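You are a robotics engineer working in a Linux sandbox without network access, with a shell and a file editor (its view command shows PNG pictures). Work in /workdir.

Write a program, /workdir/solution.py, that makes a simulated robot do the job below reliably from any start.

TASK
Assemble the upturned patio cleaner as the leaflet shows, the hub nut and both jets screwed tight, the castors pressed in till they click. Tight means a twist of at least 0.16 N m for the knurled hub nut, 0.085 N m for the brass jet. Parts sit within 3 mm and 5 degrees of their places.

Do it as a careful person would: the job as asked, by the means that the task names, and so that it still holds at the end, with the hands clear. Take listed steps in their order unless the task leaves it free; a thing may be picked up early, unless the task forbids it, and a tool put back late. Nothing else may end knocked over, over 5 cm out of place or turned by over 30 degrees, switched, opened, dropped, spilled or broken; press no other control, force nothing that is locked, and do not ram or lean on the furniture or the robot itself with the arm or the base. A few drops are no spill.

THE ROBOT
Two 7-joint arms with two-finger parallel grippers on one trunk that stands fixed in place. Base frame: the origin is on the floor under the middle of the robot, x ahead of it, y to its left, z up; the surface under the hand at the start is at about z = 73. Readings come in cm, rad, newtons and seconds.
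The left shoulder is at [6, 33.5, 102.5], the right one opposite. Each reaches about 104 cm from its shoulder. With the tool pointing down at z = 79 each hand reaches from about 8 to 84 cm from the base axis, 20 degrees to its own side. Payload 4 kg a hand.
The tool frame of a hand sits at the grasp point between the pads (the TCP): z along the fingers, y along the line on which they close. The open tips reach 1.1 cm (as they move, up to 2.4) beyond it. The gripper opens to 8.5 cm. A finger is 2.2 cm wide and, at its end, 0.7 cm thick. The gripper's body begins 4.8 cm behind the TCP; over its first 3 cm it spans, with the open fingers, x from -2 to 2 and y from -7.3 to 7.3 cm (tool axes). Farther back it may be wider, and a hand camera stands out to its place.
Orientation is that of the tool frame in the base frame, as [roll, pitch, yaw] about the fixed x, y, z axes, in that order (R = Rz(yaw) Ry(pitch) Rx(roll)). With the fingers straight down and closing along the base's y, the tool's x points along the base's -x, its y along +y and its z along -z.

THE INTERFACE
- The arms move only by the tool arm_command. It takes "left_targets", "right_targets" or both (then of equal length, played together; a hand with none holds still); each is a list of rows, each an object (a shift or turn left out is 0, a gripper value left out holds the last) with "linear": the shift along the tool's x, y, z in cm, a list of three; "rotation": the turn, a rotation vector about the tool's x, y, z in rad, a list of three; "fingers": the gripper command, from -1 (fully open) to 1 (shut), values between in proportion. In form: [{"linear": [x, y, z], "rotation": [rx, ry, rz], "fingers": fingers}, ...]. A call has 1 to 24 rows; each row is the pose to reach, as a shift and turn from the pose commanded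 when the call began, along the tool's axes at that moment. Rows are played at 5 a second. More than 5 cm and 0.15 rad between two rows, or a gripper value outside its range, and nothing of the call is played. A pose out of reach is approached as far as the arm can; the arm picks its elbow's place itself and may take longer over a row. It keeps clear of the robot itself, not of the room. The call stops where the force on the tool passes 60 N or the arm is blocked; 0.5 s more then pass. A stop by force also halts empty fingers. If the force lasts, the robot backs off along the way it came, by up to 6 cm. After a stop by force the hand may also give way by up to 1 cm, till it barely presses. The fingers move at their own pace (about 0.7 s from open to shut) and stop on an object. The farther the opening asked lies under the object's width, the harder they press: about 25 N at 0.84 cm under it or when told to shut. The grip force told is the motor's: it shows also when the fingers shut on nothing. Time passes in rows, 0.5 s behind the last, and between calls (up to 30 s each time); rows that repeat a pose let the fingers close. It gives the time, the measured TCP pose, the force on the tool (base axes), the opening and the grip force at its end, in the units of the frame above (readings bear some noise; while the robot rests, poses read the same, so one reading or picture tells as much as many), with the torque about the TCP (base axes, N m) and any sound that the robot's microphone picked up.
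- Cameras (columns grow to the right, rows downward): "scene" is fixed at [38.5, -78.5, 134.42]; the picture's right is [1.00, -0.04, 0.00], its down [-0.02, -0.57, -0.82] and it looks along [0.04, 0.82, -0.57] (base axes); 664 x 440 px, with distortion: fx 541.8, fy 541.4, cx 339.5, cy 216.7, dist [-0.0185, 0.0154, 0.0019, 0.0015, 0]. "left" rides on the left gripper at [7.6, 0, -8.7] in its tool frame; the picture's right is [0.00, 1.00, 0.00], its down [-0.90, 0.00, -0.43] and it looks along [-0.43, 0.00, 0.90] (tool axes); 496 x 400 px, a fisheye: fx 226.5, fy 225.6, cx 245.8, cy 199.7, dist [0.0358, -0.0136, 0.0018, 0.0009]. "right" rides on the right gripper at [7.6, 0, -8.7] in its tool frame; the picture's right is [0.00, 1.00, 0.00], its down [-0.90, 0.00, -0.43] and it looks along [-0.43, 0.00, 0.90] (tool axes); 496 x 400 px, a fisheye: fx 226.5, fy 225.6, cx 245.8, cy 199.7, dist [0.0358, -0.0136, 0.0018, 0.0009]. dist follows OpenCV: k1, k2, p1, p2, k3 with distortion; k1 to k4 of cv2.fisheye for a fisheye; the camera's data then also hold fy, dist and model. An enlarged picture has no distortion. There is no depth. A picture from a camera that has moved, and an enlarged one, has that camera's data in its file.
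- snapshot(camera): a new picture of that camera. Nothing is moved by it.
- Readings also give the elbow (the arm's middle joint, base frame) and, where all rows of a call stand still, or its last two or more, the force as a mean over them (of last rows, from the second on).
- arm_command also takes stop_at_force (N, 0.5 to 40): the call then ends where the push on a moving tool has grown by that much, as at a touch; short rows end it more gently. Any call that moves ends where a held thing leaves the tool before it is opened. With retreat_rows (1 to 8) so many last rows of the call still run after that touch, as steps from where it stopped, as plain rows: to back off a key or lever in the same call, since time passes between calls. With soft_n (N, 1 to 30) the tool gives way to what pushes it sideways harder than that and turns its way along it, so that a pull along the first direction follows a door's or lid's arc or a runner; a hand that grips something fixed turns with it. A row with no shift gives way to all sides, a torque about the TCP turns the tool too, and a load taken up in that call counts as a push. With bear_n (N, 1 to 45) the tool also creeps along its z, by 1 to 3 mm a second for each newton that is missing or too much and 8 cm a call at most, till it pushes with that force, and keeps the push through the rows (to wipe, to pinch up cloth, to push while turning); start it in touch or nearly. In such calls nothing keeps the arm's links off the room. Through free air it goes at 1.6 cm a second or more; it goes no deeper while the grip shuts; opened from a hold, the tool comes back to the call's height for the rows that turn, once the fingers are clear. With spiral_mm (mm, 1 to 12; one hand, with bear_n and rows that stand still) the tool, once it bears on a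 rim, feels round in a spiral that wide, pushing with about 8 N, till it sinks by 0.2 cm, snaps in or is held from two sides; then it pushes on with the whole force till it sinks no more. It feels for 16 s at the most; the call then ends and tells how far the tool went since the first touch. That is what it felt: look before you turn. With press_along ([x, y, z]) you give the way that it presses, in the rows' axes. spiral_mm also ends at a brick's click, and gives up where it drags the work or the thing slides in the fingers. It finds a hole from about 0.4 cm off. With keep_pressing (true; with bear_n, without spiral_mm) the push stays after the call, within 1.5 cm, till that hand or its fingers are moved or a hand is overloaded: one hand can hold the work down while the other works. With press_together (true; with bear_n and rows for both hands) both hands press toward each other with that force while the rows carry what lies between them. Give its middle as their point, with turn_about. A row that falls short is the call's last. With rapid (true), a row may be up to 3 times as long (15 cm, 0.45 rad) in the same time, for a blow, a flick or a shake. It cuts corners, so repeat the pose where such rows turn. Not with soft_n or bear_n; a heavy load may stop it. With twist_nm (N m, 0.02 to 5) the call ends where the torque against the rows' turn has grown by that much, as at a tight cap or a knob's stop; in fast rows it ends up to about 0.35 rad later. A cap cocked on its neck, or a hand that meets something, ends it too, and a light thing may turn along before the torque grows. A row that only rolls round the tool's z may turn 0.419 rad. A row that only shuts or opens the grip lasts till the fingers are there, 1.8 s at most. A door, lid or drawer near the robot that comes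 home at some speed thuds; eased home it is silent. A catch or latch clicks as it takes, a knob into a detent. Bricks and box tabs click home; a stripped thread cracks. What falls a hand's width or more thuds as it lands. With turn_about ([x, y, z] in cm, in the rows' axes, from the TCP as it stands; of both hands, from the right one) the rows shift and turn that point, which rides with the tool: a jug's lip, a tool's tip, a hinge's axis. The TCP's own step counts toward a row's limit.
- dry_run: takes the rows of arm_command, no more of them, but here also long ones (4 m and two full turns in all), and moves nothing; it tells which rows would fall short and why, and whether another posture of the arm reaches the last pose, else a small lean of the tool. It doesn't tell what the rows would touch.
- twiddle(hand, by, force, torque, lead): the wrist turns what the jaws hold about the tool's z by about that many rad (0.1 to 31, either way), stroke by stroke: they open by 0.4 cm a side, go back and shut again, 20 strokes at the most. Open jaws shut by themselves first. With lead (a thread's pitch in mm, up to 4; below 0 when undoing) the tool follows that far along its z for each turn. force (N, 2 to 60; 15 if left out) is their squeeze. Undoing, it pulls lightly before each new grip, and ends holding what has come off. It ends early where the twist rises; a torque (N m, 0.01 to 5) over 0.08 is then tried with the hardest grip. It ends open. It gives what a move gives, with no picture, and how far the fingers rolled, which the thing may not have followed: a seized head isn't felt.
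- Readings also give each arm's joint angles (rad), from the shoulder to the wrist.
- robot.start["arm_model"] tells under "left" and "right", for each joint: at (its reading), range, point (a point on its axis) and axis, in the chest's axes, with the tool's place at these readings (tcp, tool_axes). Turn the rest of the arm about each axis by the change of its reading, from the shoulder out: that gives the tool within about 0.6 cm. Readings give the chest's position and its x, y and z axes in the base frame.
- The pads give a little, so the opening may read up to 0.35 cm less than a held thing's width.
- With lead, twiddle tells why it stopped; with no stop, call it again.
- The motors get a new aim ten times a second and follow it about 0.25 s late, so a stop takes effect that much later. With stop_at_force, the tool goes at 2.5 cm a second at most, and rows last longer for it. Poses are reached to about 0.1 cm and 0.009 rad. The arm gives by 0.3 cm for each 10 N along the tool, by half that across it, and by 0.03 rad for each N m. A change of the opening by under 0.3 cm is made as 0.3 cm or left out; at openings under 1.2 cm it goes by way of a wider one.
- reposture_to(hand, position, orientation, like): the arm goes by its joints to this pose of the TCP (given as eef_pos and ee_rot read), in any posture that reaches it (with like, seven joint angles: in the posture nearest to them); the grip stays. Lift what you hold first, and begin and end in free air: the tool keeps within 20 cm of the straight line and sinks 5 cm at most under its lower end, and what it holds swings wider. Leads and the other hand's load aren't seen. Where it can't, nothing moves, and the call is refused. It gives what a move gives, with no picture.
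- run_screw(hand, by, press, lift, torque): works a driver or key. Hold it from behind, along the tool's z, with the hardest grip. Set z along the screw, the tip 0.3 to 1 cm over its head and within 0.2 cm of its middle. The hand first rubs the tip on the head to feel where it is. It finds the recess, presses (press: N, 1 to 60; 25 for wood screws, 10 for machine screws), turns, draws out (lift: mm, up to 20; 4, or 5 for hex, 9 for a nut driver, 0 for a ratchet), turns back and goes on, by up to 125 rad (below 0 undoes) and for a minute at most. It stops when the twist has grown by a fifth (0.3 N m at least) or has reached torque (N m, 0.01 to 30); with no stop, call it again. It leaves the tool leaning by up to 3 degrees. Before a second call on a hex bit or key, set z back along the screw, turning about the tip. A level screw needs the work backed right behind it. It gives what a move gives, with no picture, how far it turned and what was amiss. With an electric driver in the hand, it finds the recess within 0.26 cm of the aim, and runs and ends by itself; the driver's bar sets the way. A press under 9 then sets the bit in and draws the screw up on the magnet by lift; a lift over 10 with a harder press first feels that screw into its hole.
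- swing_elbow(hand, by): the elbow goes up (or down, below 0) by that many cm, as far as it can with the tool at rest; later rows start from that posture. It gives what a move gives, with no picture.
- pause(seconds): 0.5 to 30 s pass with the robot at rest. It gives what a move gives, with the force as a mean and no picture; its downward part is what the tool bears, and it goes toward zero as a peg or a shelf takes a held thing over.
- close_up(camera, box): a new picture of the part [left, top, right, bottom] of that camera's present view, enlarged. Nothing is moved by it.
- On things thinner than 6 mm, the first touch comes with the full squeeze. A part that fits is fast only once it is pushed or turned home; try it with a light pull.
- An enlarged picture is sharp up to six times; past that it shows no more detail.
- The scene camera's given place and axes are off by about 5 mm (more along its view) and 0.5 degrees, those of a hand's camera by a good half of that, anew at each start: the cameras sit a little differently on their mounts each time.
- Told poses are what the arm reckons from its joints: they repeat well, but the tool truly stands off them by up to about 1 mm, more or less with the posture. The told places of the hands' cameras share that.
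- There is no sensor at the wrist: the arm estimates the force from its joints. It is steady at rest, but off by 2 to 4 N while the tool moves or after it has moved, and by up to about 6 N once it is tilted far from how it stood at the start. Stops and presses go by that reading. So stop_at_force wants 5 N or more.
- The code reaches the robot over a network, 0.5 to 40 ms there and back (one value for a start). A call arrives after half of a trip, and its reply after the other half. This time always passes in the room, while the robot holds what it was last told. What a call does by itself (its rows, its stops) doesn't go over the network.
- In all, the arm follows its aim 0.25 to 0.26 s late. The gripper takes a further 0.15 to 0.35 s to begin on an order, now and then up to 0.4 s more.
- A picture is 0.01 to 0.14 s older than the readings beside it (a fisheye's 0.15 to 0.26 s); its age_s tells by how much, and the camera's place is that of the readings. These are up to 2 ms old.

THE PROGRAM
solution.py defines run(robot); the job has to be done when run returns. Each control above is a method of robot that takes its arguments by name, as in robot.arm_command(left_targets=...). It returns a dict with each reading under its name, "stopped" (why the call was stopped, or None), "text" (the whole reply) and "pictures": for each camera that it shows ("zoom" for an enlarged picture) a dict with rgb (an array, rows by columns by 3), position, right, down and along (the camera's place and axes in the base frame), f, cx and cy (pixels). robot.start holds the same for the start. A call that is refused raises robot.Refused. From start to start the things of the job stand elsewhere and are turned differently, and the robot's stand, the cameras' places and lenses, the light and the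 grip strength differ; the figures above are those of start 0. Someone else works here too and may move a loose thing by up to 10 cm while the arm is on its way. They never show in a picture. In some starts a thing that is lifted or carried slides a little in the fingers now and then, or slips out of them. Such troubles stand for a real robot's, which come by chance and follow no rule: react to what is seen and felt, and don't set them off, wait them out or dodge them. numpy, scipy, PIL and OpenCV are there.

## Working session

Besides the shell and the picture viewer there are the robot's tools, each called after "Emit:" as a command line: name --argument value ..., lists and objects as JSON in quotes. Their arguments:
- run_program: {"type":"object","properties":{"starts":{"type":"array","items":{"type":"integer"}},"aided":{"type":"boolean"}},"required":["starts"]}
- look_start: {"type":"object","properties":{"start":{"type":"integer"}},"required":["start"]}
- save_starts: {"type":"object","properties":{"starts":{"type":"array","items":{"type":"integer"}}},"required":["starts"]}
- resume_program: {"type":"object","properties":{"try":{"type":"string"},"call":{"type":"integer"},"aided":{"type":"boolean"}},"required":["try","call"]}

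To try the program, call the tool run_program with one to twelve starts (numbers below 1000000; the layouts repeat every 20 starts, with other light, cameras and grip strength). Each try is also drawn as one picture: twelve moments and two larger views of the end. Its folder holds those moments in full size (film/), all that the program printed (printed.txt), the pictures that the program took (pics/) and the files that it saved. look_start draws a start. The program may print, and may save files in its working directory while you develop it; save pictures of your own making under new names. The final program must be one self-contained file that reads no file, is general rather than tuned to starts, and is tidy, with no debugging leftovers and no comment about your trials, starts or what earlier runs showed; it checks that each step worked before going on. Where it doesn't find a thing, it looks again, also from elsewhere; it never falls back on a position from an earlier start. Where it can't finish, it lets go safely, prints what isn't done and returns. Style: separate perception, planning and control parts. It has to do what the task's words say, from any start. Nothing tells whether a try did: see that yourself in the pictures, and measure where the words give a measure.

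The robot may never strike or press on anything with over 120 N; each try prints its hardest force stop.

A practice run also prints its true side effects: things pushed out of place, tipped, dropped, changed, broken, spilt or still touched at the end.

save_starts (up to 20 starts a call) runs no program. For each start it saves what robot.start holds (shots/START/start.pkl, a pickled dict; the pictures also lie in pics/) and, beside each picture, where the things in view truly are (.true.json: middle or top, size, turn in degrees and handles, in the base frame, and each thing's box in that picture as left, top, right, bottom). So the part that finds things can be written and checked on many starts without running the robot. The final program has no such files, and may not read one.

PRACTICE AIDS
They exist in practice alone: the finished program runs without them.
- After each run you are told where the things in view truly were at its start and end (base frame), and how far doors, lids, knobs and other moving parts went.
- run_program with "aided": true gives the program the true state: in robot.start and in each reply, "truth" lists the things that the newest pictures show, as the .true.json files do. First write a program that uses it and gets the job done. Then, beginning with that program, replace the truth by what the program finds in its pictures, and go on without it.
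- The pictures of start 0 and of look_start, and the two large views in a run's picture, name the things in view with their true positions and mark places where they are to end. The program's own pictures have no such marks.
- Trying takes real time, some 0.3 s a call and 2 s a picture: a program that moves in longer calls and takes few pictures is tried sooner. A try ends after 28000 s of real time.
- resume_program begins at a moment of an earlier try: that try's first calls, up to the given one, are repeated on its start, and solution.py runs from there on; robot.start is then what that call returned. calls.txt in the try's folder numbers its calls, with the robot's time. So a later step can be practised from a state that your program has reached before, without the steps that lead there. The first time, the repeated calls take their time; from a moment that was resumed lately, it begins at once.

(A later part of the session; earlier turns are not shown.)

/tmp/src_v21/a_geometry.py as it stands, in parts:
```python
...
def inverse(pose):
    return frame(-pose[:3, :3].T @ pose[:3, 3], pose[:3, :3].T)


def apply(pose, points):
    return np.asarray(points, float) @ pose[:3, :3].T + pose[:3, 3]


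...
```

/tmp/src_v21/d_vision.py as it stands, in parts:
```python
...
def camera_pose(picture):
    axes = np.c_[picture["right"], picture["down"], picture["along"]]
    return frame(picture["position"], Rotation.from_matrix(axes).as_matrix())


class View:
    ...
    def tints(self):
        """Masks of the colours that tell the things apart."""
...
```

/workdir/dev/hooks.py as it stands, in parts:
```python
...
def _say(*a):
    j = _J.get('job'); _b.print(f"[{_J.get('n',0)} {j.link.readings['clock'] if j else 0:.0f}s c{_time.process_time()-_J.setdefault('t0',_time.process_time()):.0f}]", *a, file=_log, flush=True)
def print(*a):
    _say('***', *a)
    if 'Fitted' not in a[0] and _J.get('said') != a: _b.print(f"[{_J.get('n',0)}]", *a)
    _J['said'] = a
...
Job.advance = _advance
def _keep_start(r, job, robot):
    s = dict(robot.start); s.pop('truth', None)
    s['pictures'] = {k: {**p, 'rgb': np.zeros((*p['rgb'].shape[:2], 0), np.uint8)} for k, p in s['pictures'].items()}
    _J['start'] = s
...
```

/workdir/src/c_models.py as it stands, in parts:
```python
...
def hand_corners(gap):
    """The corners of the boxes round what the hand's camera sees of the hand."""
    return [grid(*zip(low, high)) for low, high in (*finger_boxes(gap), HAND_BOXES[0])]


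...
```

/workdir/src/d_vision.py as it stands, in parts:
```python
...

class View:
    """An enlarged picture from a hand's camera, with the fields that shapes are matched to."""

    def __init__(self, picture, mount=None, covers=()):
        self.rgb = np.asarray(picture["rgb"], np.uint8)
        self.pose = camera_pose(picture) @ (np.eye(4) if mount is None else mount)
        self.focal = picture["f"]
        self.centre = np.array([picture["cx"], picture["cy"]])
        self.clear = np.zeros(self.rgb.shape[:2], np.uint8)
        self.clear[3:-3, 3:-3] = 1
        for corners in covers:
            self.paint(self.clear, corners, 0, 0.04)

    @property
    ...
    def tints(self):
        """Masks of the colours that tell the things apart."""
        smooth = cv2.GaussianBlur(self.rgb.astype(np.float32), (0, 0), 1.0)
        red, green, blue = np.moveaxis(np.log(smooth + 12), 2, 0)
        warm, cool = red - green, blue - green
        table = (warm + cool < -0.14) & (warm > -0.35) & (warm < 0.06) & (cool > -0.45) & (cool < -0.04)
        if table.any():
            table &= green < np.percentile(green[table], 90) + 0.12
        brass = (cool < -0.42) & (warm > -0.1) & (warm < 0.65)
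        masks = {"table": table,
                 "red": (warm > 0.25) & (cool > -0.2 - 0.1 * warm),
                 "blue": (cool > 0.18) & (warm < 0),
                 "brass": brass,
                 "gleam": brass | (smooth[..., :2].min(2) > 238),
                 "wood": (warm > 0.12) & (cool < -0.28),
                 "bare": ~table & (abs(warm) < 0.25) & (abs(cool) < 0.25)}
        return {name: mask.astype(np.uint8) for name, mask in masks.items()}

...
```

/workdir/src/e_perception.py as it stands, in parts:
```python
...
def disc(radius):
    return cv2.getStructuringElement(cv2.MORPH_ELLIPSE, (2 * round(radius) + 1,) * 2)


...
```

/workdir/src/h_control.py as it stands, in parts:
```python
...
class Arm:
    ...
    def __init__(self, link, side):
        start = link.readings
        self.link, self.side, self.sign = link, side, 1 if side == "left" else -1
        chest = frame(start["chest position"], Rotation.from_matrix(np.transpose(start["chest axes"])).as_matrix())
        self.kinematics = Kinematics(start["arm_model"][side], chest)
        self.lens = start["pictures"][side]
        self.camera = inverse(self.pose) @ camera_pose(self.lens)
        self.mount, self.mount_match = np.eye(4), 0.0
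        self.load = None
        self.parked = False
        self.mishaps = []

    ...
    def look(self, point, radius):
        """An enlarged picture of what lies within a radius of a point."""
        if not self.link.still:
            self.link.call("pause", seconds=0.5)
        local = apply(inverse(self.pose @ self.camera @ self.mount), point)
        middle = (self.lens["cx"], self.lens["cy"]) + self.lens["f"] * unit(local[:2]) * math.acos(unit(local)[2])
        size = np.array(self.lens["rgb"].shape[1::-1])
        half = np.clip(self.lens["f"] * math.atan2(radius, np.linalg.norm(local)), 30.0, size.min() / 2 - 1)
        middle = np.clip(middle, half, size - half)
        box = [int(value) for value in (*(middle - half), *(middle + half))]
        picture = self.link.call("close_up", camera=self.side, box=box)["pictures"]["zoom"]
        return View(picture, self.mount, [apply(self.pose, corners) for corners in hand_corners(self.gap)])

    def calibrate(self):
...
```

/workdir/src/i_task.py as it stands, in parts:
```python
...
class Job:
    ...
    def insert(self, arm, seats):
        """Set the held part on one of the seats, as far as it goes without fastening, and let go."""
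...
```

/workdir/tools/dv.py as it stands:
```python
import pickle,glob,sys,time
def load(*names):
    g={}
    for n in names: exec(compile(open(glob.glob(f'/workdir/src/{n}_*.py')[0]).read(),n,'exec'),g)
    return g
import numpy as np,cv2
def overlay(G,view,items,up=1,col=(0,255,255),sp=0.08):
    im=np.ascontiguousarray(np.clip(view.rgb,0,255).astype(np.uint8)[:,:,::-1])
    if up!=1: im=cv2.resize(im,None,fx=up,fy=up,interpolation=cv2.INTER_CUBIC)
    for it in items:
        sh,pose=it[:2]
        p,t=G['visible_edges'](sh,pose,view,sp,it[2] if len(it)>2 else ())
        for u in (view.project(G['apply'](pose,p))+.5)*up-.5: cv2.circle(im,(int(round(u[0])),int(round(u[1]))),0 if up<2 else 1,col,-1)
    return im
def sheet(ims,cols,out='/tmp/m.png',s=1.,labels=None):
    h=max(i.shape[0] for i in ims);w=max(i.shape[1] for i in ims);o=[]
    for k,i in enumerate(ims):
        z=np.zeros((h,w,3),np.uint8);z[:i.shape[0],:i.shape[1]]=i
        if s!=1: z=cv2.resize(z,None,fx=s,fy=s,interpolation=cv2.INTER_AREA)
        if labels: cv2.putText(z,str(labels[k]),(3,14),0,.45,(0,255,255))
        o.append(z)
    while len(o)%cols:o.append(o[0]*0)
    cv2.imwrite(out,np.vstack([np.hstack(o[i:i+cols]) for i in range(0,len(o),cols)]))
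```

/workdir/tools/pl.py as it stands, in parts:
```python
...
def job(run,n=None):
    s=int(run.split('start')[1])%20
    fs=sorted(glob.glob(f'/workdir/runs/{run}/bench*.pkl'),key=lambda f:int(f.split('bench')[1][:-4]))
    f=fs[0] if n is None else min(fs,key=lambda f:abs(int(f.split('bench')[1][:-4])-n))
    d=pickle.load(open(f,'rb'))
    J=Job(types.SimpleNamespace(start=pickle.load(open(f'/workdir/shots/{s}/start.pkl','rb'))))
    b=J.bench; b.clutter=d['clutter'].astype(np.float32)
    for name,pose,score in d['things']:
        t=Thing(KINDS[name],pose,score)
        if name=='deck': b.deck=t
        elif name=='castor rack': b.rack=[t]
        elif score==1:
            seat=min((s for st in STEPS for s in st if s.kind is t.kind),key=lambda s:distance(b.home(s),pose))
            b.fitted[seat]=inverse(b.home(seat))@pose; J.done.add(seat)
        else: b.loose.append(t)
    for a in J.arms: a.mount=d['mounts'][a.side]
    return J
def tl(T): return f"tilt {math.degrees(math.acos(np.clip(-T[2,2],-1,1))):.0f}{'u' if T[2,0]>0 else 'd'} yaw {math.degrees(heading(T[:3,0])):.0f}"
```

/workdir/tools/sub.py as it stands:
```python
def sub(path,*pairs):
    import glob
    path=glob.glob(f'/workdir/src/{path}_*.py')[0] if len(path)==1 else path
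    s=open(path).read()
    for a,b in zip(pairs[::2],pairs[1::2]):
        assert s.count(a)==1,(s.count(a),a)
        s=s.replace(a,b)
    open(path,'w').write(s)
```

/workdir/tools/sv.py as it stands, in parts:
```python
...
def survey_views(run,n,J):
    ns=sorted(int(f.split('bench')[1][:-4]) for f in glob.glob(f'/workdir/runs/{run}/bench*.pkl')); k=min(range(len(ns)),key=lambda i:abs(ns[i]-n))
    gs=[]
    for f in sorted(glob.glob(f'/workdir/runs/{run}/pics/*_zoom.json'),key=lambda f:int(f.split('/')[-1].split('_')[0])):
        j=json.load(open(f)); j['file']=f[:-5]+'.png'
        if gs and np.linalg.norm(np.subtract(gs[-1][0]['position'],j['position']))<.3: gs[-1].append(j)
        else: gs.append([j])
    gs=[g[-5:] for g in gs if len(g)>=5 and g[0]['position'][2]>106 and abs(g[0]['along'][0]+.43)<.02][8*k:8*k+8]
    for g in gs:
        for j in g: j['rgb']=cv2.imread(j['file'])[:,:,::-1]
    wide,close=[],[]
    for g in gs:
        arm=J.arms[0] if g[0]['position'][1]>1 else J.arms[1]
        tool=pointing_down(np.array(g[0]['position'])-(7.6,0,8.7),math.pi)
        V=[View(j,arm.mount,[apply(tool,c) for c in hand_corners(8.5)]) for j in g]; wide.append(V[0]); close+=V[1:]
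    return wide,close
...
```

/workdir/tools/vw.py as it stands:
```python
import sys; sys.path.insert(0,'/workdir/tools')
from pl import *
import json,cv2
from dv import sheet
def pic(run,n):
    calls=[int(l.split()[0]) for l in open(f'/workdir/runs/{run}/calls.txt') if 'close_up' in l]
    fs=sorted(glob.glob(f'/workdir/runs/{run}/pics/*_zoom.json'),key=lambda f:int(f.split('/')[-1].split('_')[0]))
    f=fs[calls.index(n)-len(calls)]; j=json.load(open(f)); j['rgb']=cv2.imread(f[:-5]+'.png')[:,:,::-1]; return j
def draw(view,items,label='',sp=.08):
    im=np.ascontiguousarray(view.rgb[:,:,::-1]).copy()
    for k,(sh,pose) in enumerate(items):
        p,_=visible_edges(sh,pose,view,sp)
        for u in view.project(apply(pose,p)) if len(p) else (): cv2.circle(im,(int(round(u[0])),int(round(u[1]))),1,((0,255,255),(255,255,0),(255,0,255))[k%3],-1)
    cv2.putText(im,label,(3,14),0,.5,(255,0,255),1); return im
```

View /tmp/m.png

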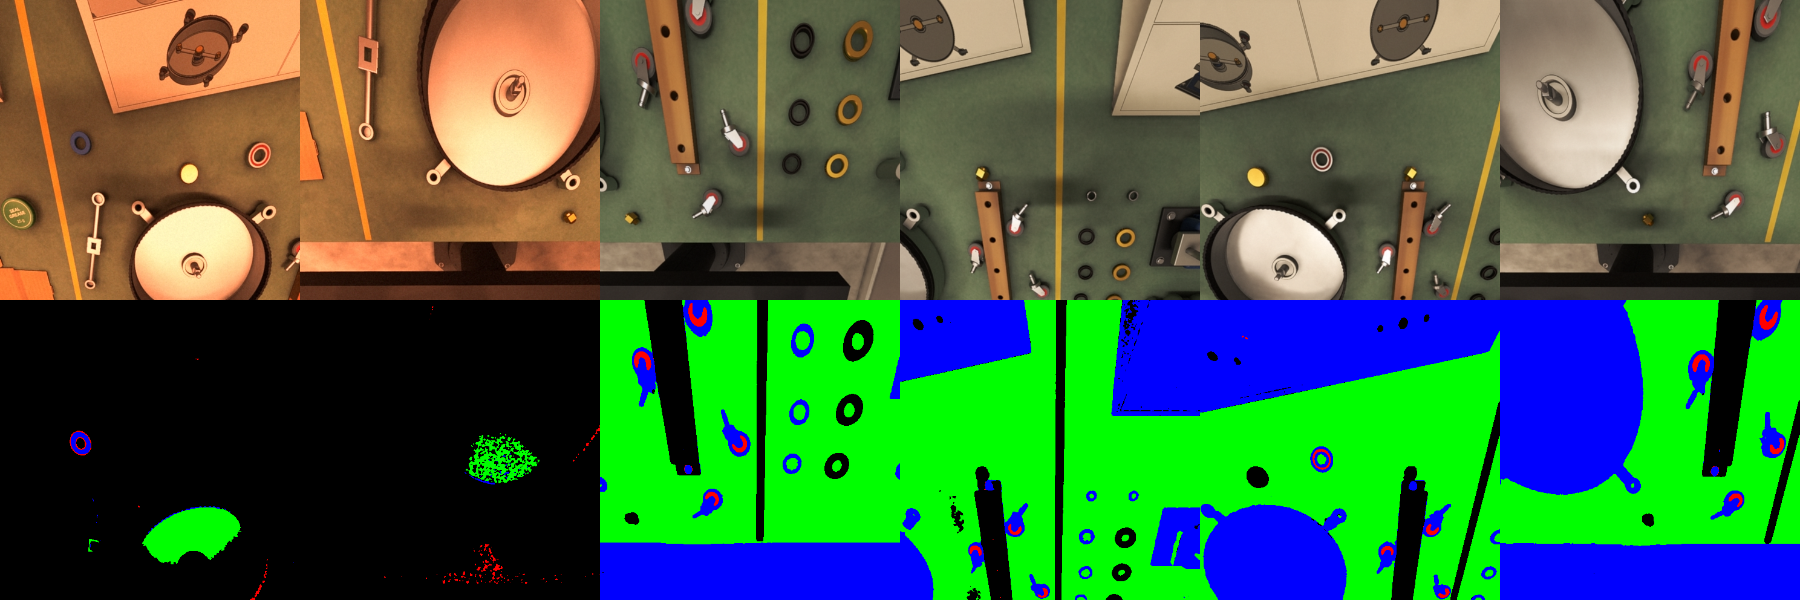

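Emit:
save_starts --starts '[1000,1001,1002,1003,1004,1005,1006,1007,1008,1009,1010,1011,1012,1013,1014,1015,1016,1017,1018,1019]'

```text
shots/1000: start.pkl, pics/000_scene.true.json, pics/000_right.true.json, pics/000_left.true.json
shots/1001: start.pkl, pics/000_scene.true.json, pics/000_right.true.json, pics/000_left.true.json
shots/1002: start.pkl, pics/000_scene.true.json, pics/000_right.true.json, pics/000_left.true.json
shots/1003: start.pkl, pics/000_scene.true.json, pics/000_right.true.json, pics/000_left.true.json
shots/1004: start.pkl, pics/000_scene.true.json, pics/000_right.true.json, pics/000_left.true.json
shots/1005: start.pkl, pics/000_scene.true.json, pics/000_right.true.json, pics/000_left.true.json
shots/1006: start.pkl, pics/000_scene.true.json, pics/000_right.true.json, pics/000_left.true.json
shots/1007: start.pkl, pics/000_scene.true.json, pics/000_right.true.json, pics/000_left.true.json
shots/1008: start.pkl, pics/000_scene.true.json, pics/000_right.true.json, pics/000_left.true.json
shots/1009: start.pkl, pics/000_scene.true.json, pics/000_right.true.json, pics/000_left.true.json
shots/1010: start.pkl, pics/000_scene.true.json, pics/000_right.true.json, pics/000_left.true.json
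shots/1011: start.pkl, pics/000_scene.true.json, pics/000_right.true.json, pics/000_left.true.json
shots/1012: start.pkl, pics/000_scene.true.json, pics/000_right.true.json, pics/000_left.true.json
shots/1013: start.pkl, pics/000_scene.true.json, pics/000_right.true.json, pics/000_left.true.json
shots/1014: start.pkl, pics/000_scene.true.json, pics/000_right.true.json, pics/000_left.true.json
shots/1015: start.pkl, pics/000_scene.true.json, pics/000_right.true.json, pics/000_left.true.json
shots/1016: start.pkl, pics/000_scene.true.json, pics/000_right.true.json, pics/000_left.true.json
shots/1017: start.pkl, pics/000_scene.true.json, pics/000_right.true.json, pics/000_left.true.json
shots/1018: start.pkl, pics/000_scene.true.json, pics/000_right.true.json, pics/000_left.true.json
shots/1019: start.pkl, pics/000_scene.true.json, pics/000_right.true.json, pics/000_left.true.json
```

Emit:
save_starts --starts '[1020,1021,1022,1023,1024,1025,1026,1027,1028,1029,1030,1031,1032,1033,1034,1035,1036,1037,1038,1039]'

```text
shots/1020: start.pkl, pics/000_scene.true.json, pics/000_right.true.json, pics/000_left.true.json
shots/1021: start.pkl, pics/000_scene.true.json, pics/000_right.true.json, pics/000_left.true.json
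shots/1022: start.pkl, pics/000_scene.true.json, pics/000_right.true.json, pics/000_left.true.json
shots/1023: start.pkl, pics/000_scene.true.json, pics/000_right.true.json, pics/000_left.true.json
shots/1024: start.pkl, pics/000_scene.true.json, pics/000_right.true.json, pics/000_left.true.json
shots/1025: start.pkl, pics/000_scene.true.json, pics/000_right.true.json, pics/000_left.true.json
shots/1026: start.pkl, pics/000_scene.true.json, pics/000_right.true.json, pics/000_left.true.json
shots/1027: start.pkl, pics/000_scene.true.json, pics/000_right.true.json, pics/000_left.true.json
shots/1028: start.pkl, pics/000_scene.true.json, pics/000_right.true.json, pics/000_left.true.json
shots/1029: start.pkl, pics/000_scene.true.json, pics/000_right.true.json, pics/000_left.true.json
shots/1030: start.pkl, pics/000_scene.true.json, pics/000_right.true.json, pics/000_left.true.json
shots/1031: start.pkl, pics/000_scene.true.json, pics/000_right.true.json, pics/000_left.true.json
shots/1032: start.pkl, pics/000_scene.true.json, pics/000_right.true.json, pics/000_left.true.json
shots/1033: start.pkl, pics/000_scene.true.json, pics/000_right.true.json, pics/000_left.true.json
shots/1034: start.pkl, pics/000_scene.true.json, pics/000_right.true.json, pics/000_left.true.json
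shots/1035: start.pkl, pics/000_scene.true.json, pics/000_right.true.json, pics/000_left.true.json
shots/1036: start.pkl, pics/000_scene.true.json, pics/000_right.true.json, pics/000_left.true.json
shots/1037: start.pkl, pics/000_scene.true.json, pics/000_right.true.json, pics/000_left.true.json
shots/1038: start.pkl, pics/000_scene.true.json, pics/000_right.true.json, pics/000_left.true.json
shots/1039: start.pkl, pics/000_scene.true.json, pics/000_right.true.json, pics/000_left.true.json
```

Emit:
save_starts --starts '[1040,1041,1042,1043,1044,1045,1046,1047,1048,1049,1050,1051,1052,1053,1054,1055,1056,1057,1058,52]'

```text
shots/1040: start.pkl, pics/000_scene.true.json, pics/000_right.true.json, pics/000_left.true.json
shots/1041: start.pkl, pics/000_scene.true.json, pics/000_right.true.json, pics/000_left.true.json
shots/1042: start.pkl, pics/000_scene.true.json, pics/000_right.true.json, pics/000_left.true.json
shots/1043: start.pkl, pics/000_scene.true.json, pics/000_right.true.json, pics/000_left.true.json
shots/1044: start.pkl, pics/000_scene.true.json, pics/000_right.true.json, pics/000_left.true.json
shots/1045: start.pkl, pics/000_scene.true.json, pics/000_right.true.json, pics/000_left.true.json
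shots/1046: start.pkl, pics/000_scene.true.json, pics/000_right.true.json, pics/000_left.true.json
shots/1047: start.pkl, pics/000_scene.true.json, pics/000_right.true.json, pics/000_left.true.json
shots/1048: start.pkl, pics/000_scene.true.json, pics/000_right.true.json, pics/000_left.true.json
shots/1049: start.pkl, pics/000_scene.true.json, pics/000_right.true.json, pics/000_left.true.json
shots/1050: start.pkl, pics/000_scene.true.json, pics/000_right.true.json, pics/000_left.true.json
shots/1051: start.pkl, pics/000_scene.true.json, pics/000_right.true.json, pics/000_left.true.json
shots/1052: start.pkl, pics/000_scene.true.json, pics/000_right.true.json, pics/000_left.true.json
shots/1053: start.pkl, pics/000_scene.true.json, pics/000_right.true.json, pics/000_left.true.json
shots/1054: start.pkl, pics/000_scene.true.json, pics/000_right.true.json, pics/000_left.true.json
shots/1055: start.pkl, pics/000_scene.true.json, pics/000_right.true.json, pics/000_left.true.json
shots/1056: start.pkl, pics/000_scene.true.json, pics/000_right.true.json, pics/000_left.true.json
shots/1057: start.pkl, pics/000_scene.true.json, pics/000_right.true.json, pics/000_left.true.json
shots/1058: start.pkl, pics/000_scene.true.json, pics/000_right.true.json, pics/000_left.true.json
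shots/52: start.pkl, pics/000_scene.true.json, pics/000_right.true.json, pics/000_left.true.json
```

```bash
cd /workdir && cat > /tmp/s.py <<'E'
import pickle,glob,cv2,numpy as np
S=sorted(int(d.split('/')[1]) for d in glob.glob('shots/*') if int(d.split('/')[1])>20)
ims=[]
for s in S:
    st=pickle.load(open(f'shots/{s}/start.pkl','rb'))
    for c in('left','right'):
        im=cv2.resize(np.asarray(st['pictures'][c]['rgb'])[:,:,::-1],(124,100),interpolation=cv2.INTER_AREA).copy(); cv2.putText(im,f'{s}{c[0]}',(2,10),0,.35,(255,255,255),1); ims.append(im)
while len(ims)%14: ims.append(ims[0]*0)
cv2.imwrite('/tmp/m.png',np.vstack([np.hstack(ims[i:i+14]) for i in range(0,len(ims),14)]))
E
python3 /tmp/s.py
```

```text
(no output)
```

View /tmp/m.png

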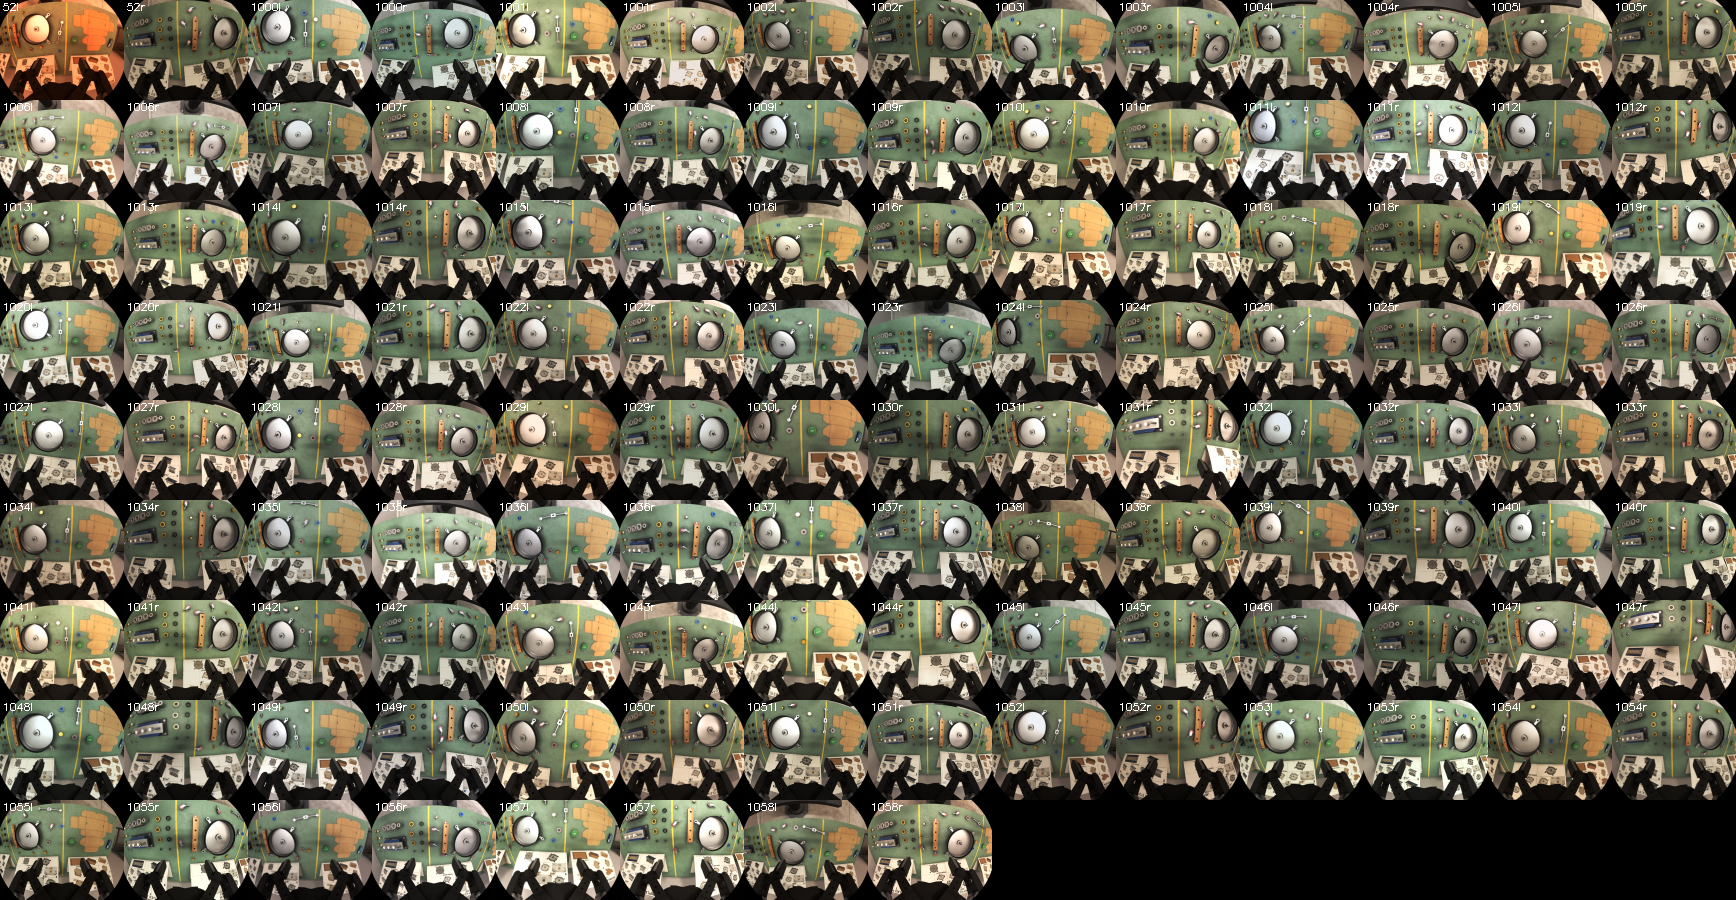

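```bash
cd /workdir && cat > /tmp/s.py <<'E'
import pickle,glob,cv2,numpy as np
np.set_printoptions(suppress=True,precision=2,linewidth=200)
S=sorted(int(d.split('/')[1]) for d in glob.glob('shots/*'))
def table_colour(rgb):
    colours=cv2.blur(np.asarray(rgb,np.float32),(5,5))[::4,::4].reshape(-1,3)
    colours=colours[(colours[:,1]>35)&(colours.max(1)<245)]
    logs=np.log(colours+1); hue=logs[:,::2]-logs[:,1:2]
    green=hue.sum(1)
    kept=green<np.percentile(green,50)
    for _ in range(4): kept=np.linalg.norm(hue-np.median(hue[kept],0),axis=1)<0.07
    return np.median(colours[kept],0),kept.mean()
R=[]
for s in S:
    st=pickle.load(open(f'shots/{s}/start.pkl','rb'))
    for c in('left','right'):
        rgb=np.asarray(st['pictures'][c]['rgb']); t,k=table_colour(rgb); l=np.log(t)
        f=rgb.reshape(-1,3).astype(float); f=f[(f.max(1)<250)&(f[:,1]>1.35*t[1])]; h=np.log(f[:,::2]+1)-np.log(f[:,1:2]+1); n=np.median(h[h[:,1]>np.percentile(h[:,1],40)],0)
        R.append((s,c=='right',l[0]-l[1],l[2]-l[1],t[1],k,*n,*(n-(l[0]-l[1],l[2]-l[1]))))
R=np.array(R); print('warm cool green share nw nc dw dc'); print(np.percentile(R[:,2:],[0,2,10,50,90,98,100],axis=0)); print(R[np.argsort(-R[:,2])[:6]]); print(R[np.argsort(R[:,5])[:3]])
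E
python3 /tmp/s.py
```

```text
warm cool green share nw nc dw dc
[[ -0.26  -0.64  79.52   0.28  -0.03  -0.49   0.05   0.09]
 [ -0.23  -0.38  82.75   0.29  -0.    -0.2    0.12   0.1 ]
 [ -0.19  -0.35  95.55   0.33   0.02  -0.17   0.17   0.13]
 [ -0.14  -0.27 115.45   0.39   0.06  -0.11   0.21   0.16]
 [ -0.08  -0.21 145.87   0.47   0.11  -0.06   0.22   0.21]
 [ -0.05  -0.17 158.94   0.49   0.14  -0.03   0.23   0.24]
 [  0.39  -0.16 168.92   0.5    0.43  -0.01   0.25   0.3 ]]
[[  52.      0.      0.39   -0.64  101.14    0.44    0.43   -0.49    0.05    0.15]
 [1029.      0.     -0.03   -0.36  118.48    0.39    0.16   -0.18    0.19    0.18]
 [1001.      1.     -0.04   -0.33  152.72    0.32    0.04   -0.04    0.07    0.3 ]
 [   3.      0.     -0.05   -0.31  113.6     0.4     0.15   -0.14    0.19    0.17]
 [1019.      0.     -0.06   -0.33  138.48    0.44    0.12   -0.11    0.17    0.22]
 [   0.      1.     -0.06   -0.34   85.88    0.45    0.15   -0.2     0.21    0.13]]
[[1011.      0.     -0.19   -0.16  148.2     0.28    0.     -0.02    0.2     0.14]
 [1020.      0.     -0.15   -0.27  145.74    0.29    0.02   -0.06    0.17    0.21]
 [1006.      0.     -0.06   -0.31  157.12    0.29    0.06   -0.07    0.13    0.24]]
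```

```bash
cd /workdir && python3 - <<'E'
import sys; sys.path.insert(0,'tools')
from sub import sub
sub('d','''class View:
    """An enlarged picture from a hand's camera, with the fields that shapes are matched to."""

    def __init__(self, picture, mount=None, covers=()):
        self.rgb = np.asarray(picture["rgb"], np.uint8)
''','''TABLE_HUE = np.array([-0.14, 0.0, -0.27])


def white_balance(rgb):
    """The gains that undo a camera's colour cast, from a picture that mostly shows the green table."""
    colours = cv2.blur(np.asarray(rgb, np.float32), (5, 5))[::4, ::4].reshape(-1, 3)
    colours = np.log(colours[(colours[:, 1] > 35) & (colours.max(1) < 245)] + 1)
    hues = colours - colours[:, 1:2]
    hue = np.median(hues[hues.sum(1) <= np.median(hues.sum(1))], 0)
    for _ in range(3):
        misses = np.linalg.norm(hues - hue, axis=1)
        hue = np.median(hues[misses <= np.percentile(misses, 30)], 0)
    return np.exp(TABLE_HUE - hue).astype(np.float32)


class View:
    """An enlarged picture from a hand's camera, with the fields that shapes are matched to."""

    def __init__(self, picture, mount=None, covers=(), gains=1.0):
        self.rgb = np.asarray(picture["rgb"], np.uint8)
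        self.gains = gains
''','''        red, green, blue = np.moveaxis(np.log(smooth + 12), 2, 0)
''','''        balanced = smooth * self.gains
        balanced += np.clip((smooth - 225) / 20, 0, 1) * (balanced.max(2, keepdims=True) - balanced)
        red, green, blue = np.moveaxis(np.log(balanced + 12), 2, 0)
''')
sub('h','''        self.camera = inverse(self.pose) @ camera_pose(self.lens)
''','''        self.camera = inverse(self.pose) @ camera_pose(self.lens)
        self.gains = white_balance(self.lens["rgb"])
''','''        return View(picture, self.mount, [apply(self.pose, corners) for corners in hand_corners(self.gap)])
''','''        return View(picture, self.mount, [apply(self.pose, corners) for corners in hand_corners(self.gap)], self.gains)
''')
sub('/workdir/dev/hooks.py','''def _keep_start(r, job, robot):
    s = dict(robot.start); s.pop('truth', None)
''','''_wb = white_balance
def white_balance(rgb): return _wb(rgb) if rgb.shape[2] else np.ones(3, np.float32)
def _keep_start(r, job, robot):
    s = dict(robot.start); s.pop('truth', None)
    for a in job.arms: a.gains = s.setdefault('gains' + a.side, a.gains)
    _say('gains', *[a.gains for a in job.arms])
''')
sub('/workdir/tools/pl.py','''    for a in J.arms: a.mount=d['mounts'][a.side]
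''','''    import cv2,os
    for a in J.arms:
        a.mount=d['mounts'][a.side]
        fs=sorted(glob.glob(f'/workdir/runs/{run}/pics/000_{a.side}.png'))
        if fs: a.gains=white_balance(cv2.imread(fs[0])[:,:,::-1])
        else: print('no start picture')
''')
sub('/workdir/tools/sv.py','for c in hand_corners(8.5)]) for j in g]','for c in hand_corners(8.5)],arm.gains) for j in g]')
E
ls runs/027_start52/pics | head -8; cat > /tmp/d.py <<'E'
import sys; sys.path.insert(0,'/workdir/tools')
from vw import *
from sv import survey_views
J=job('027_start42'); 
run='027_start52'
for a in J.arms: a.gains=white_balance(np.asarray(pickle.load(open('shots/52/start.pkl','rb'))['pictures'][a.side]['rgb'])); print(a.gains)
wide,close=survey_views(run,65,J)
for v in wide: print(white_balance(v.rgb),end=' ')
ims=[]
for v in wide[:4]+close[10:12]:
    im=np.clip(v.rgb*v.gains,0,255).astype(np.uint8)[:,:,::-1]; m=np.dstack([v.tints['bare'],v.tints['table'],v.tints['red']])*255; m2=np.dstack([v.tints['blue'],v.tints['brass'],v.tints['wood']])*255
    ims.append(np.vstack([cv2.resize(x,(300,300)) for x in (im,m,m2)]))
cv2.imwrite('/tmp/m.png',np.hstack(ims))
E
python3 /tmp/d.py
```

```text
000_left.json
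000_left.png
000_right.json
000_right.png
000_scene.json
000_scene.png
008_zoom.json
008_zoom.png
[0.59 1.   1.42]
[0.94 1.   1.07]
[0.59 1.   1.43] [0.59 1.   1.43] [0.59 1.   1.42] [0.59 1.   1.43] [0.94 1.   1.07] [0.94 1.   1.05] [0.93 1.   1.02] [0.93 1.   1.05] 
```

View /tmp/m.png

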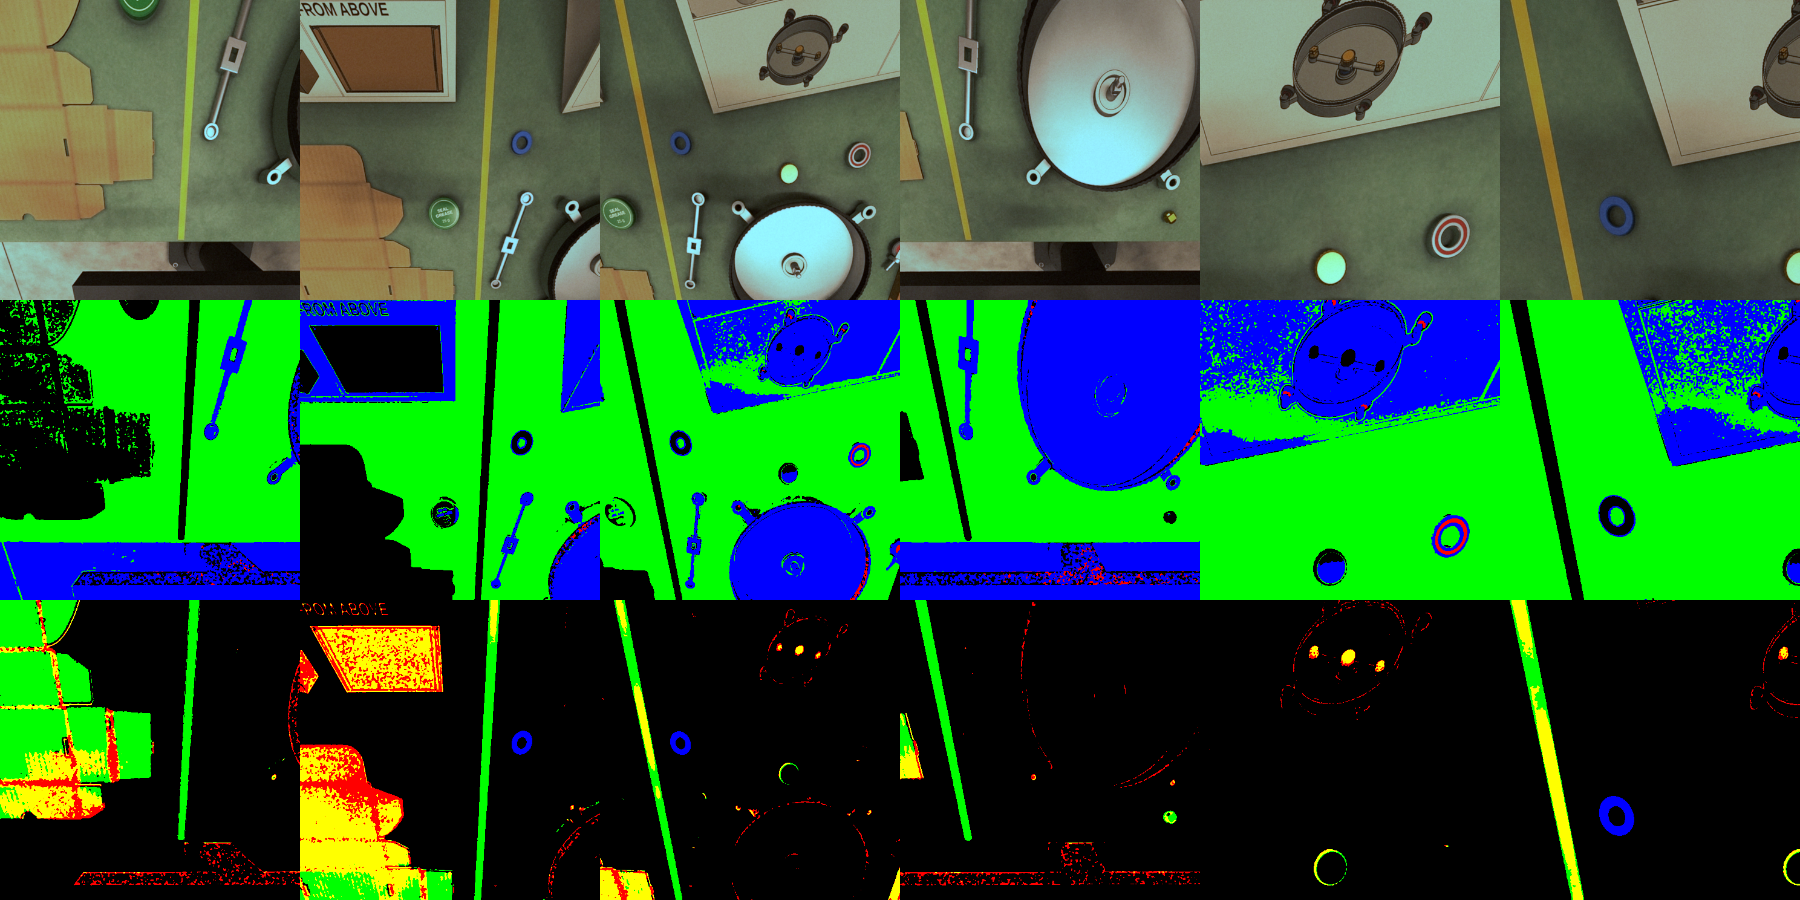

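```bash
cd /workdir && cat > /tmp/d.py <<'E'
import sys; sys.path.insert(0,'/workdir/tools')
from vw import *
from sv import survey_views
for run in ['027_start42','027_start43','027_start45','027_start46','027_start47','027_start50','027_start51','027_start53','022_start31','022_start34','020_start25']:
    J=job(run); wide,close=survey_views(run,65,J); H=[]
    for v in wide:
        m=cv2.erode(v.tints['table'],disc(4))>0
        l=np.log(cv2.GaussianBlur(v.rgb.astype(np.float32),(0,0),1.0)*v.gains+12)[m]; H.append(np.c_[l[:,0]-l[:,1],l[:,2]-l[:,1],l[:,0]+l[:,2]-2*l[:,1]])
    H=np.vstack(H); print(run,*np.percentile(H,[.1,2,50,98,99.9],axis=0).T)
E
python3 /tmp/d.py
```

```text
027_start42 [-0.17 -0.15 -0.12 -0.07 -0.04] [-0.27 -0.27 -0.23 -0.16 -0.13] [-0.44 -0.41 -0.35 -0.24 -0.18]
027_start43 [-0.17 -0.16 -0.13 -0.06 -0.04] [-0.29 -0.27 -0.24 -0.17 -0.15] [-0.45 -0.43 -0.37 -0.24 -0.2 ]
027_start45 [-0.16 -0.15 -0.11 -0.07 -0.05] [-0.28 -0.27 -0.23 -0.16 -0.14] [-0.44 -0.42 -0.34 -0.24 -0.2 ]
027_start46 [-0.17 -0.15 -0.12 -0.07 -0.04] [-0.28 -0.26 -0.23 -0.15 -0.12] [-0.44 -0.41 -0.35 -0.23 -0.18]
027_start47 [-0.17 -0.16 -0.12 -0.07 -0.04] [-0.28 -0.27 -0.23 -0.17 -0.14] [-0.45 -0.42 -0.36 -0.25 -0.19]
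027_start50 [-0.17 -0.16 -0.12 -0.07 -0.04] [-0.27 -0.26 -0.23 -0.16 -0.13] [-0.43 -0.41 -0.35 -0.24 -0.18]
027_start51 [-0.18 -0.16 -0.12 -0.06 -0.04] [-0.29 -0.28 -0.24 -0.16 -0.14] [-0.46 -0.43 -0.36 -0.23 -0.19]
027_start53 [-0.18 -0.16 -0.12 -0.07 -0.04] [-0.28 -0.27 -0.24 -0.17 -0.14] [-0.45 -0.42 -0.36 -0.24 -0.18]
022_start31 [-0.18 -0.16 -0.13 -0.06 -0.03] [-0.29 -0.27 -0.24 -0.17 -0.13] [-0.46 -0.43 -0.37 -0.23 -0.17]
022_start34 [-0.18 -0.16 -0.11 -0.06 -0.04] [-0.3  -0.28 -0.23 -0.18 -0.14] [-0.47 -0.44 -0.34 -0.24 -0.19]
020_start25 [-0.17 -0.16 -0.12 -0.06 -0.04] [-0.28 -0.27 -0.24 -0.17 -0.14] [-0.45 -0.42 -0.35 -0.24 -0.19]
```

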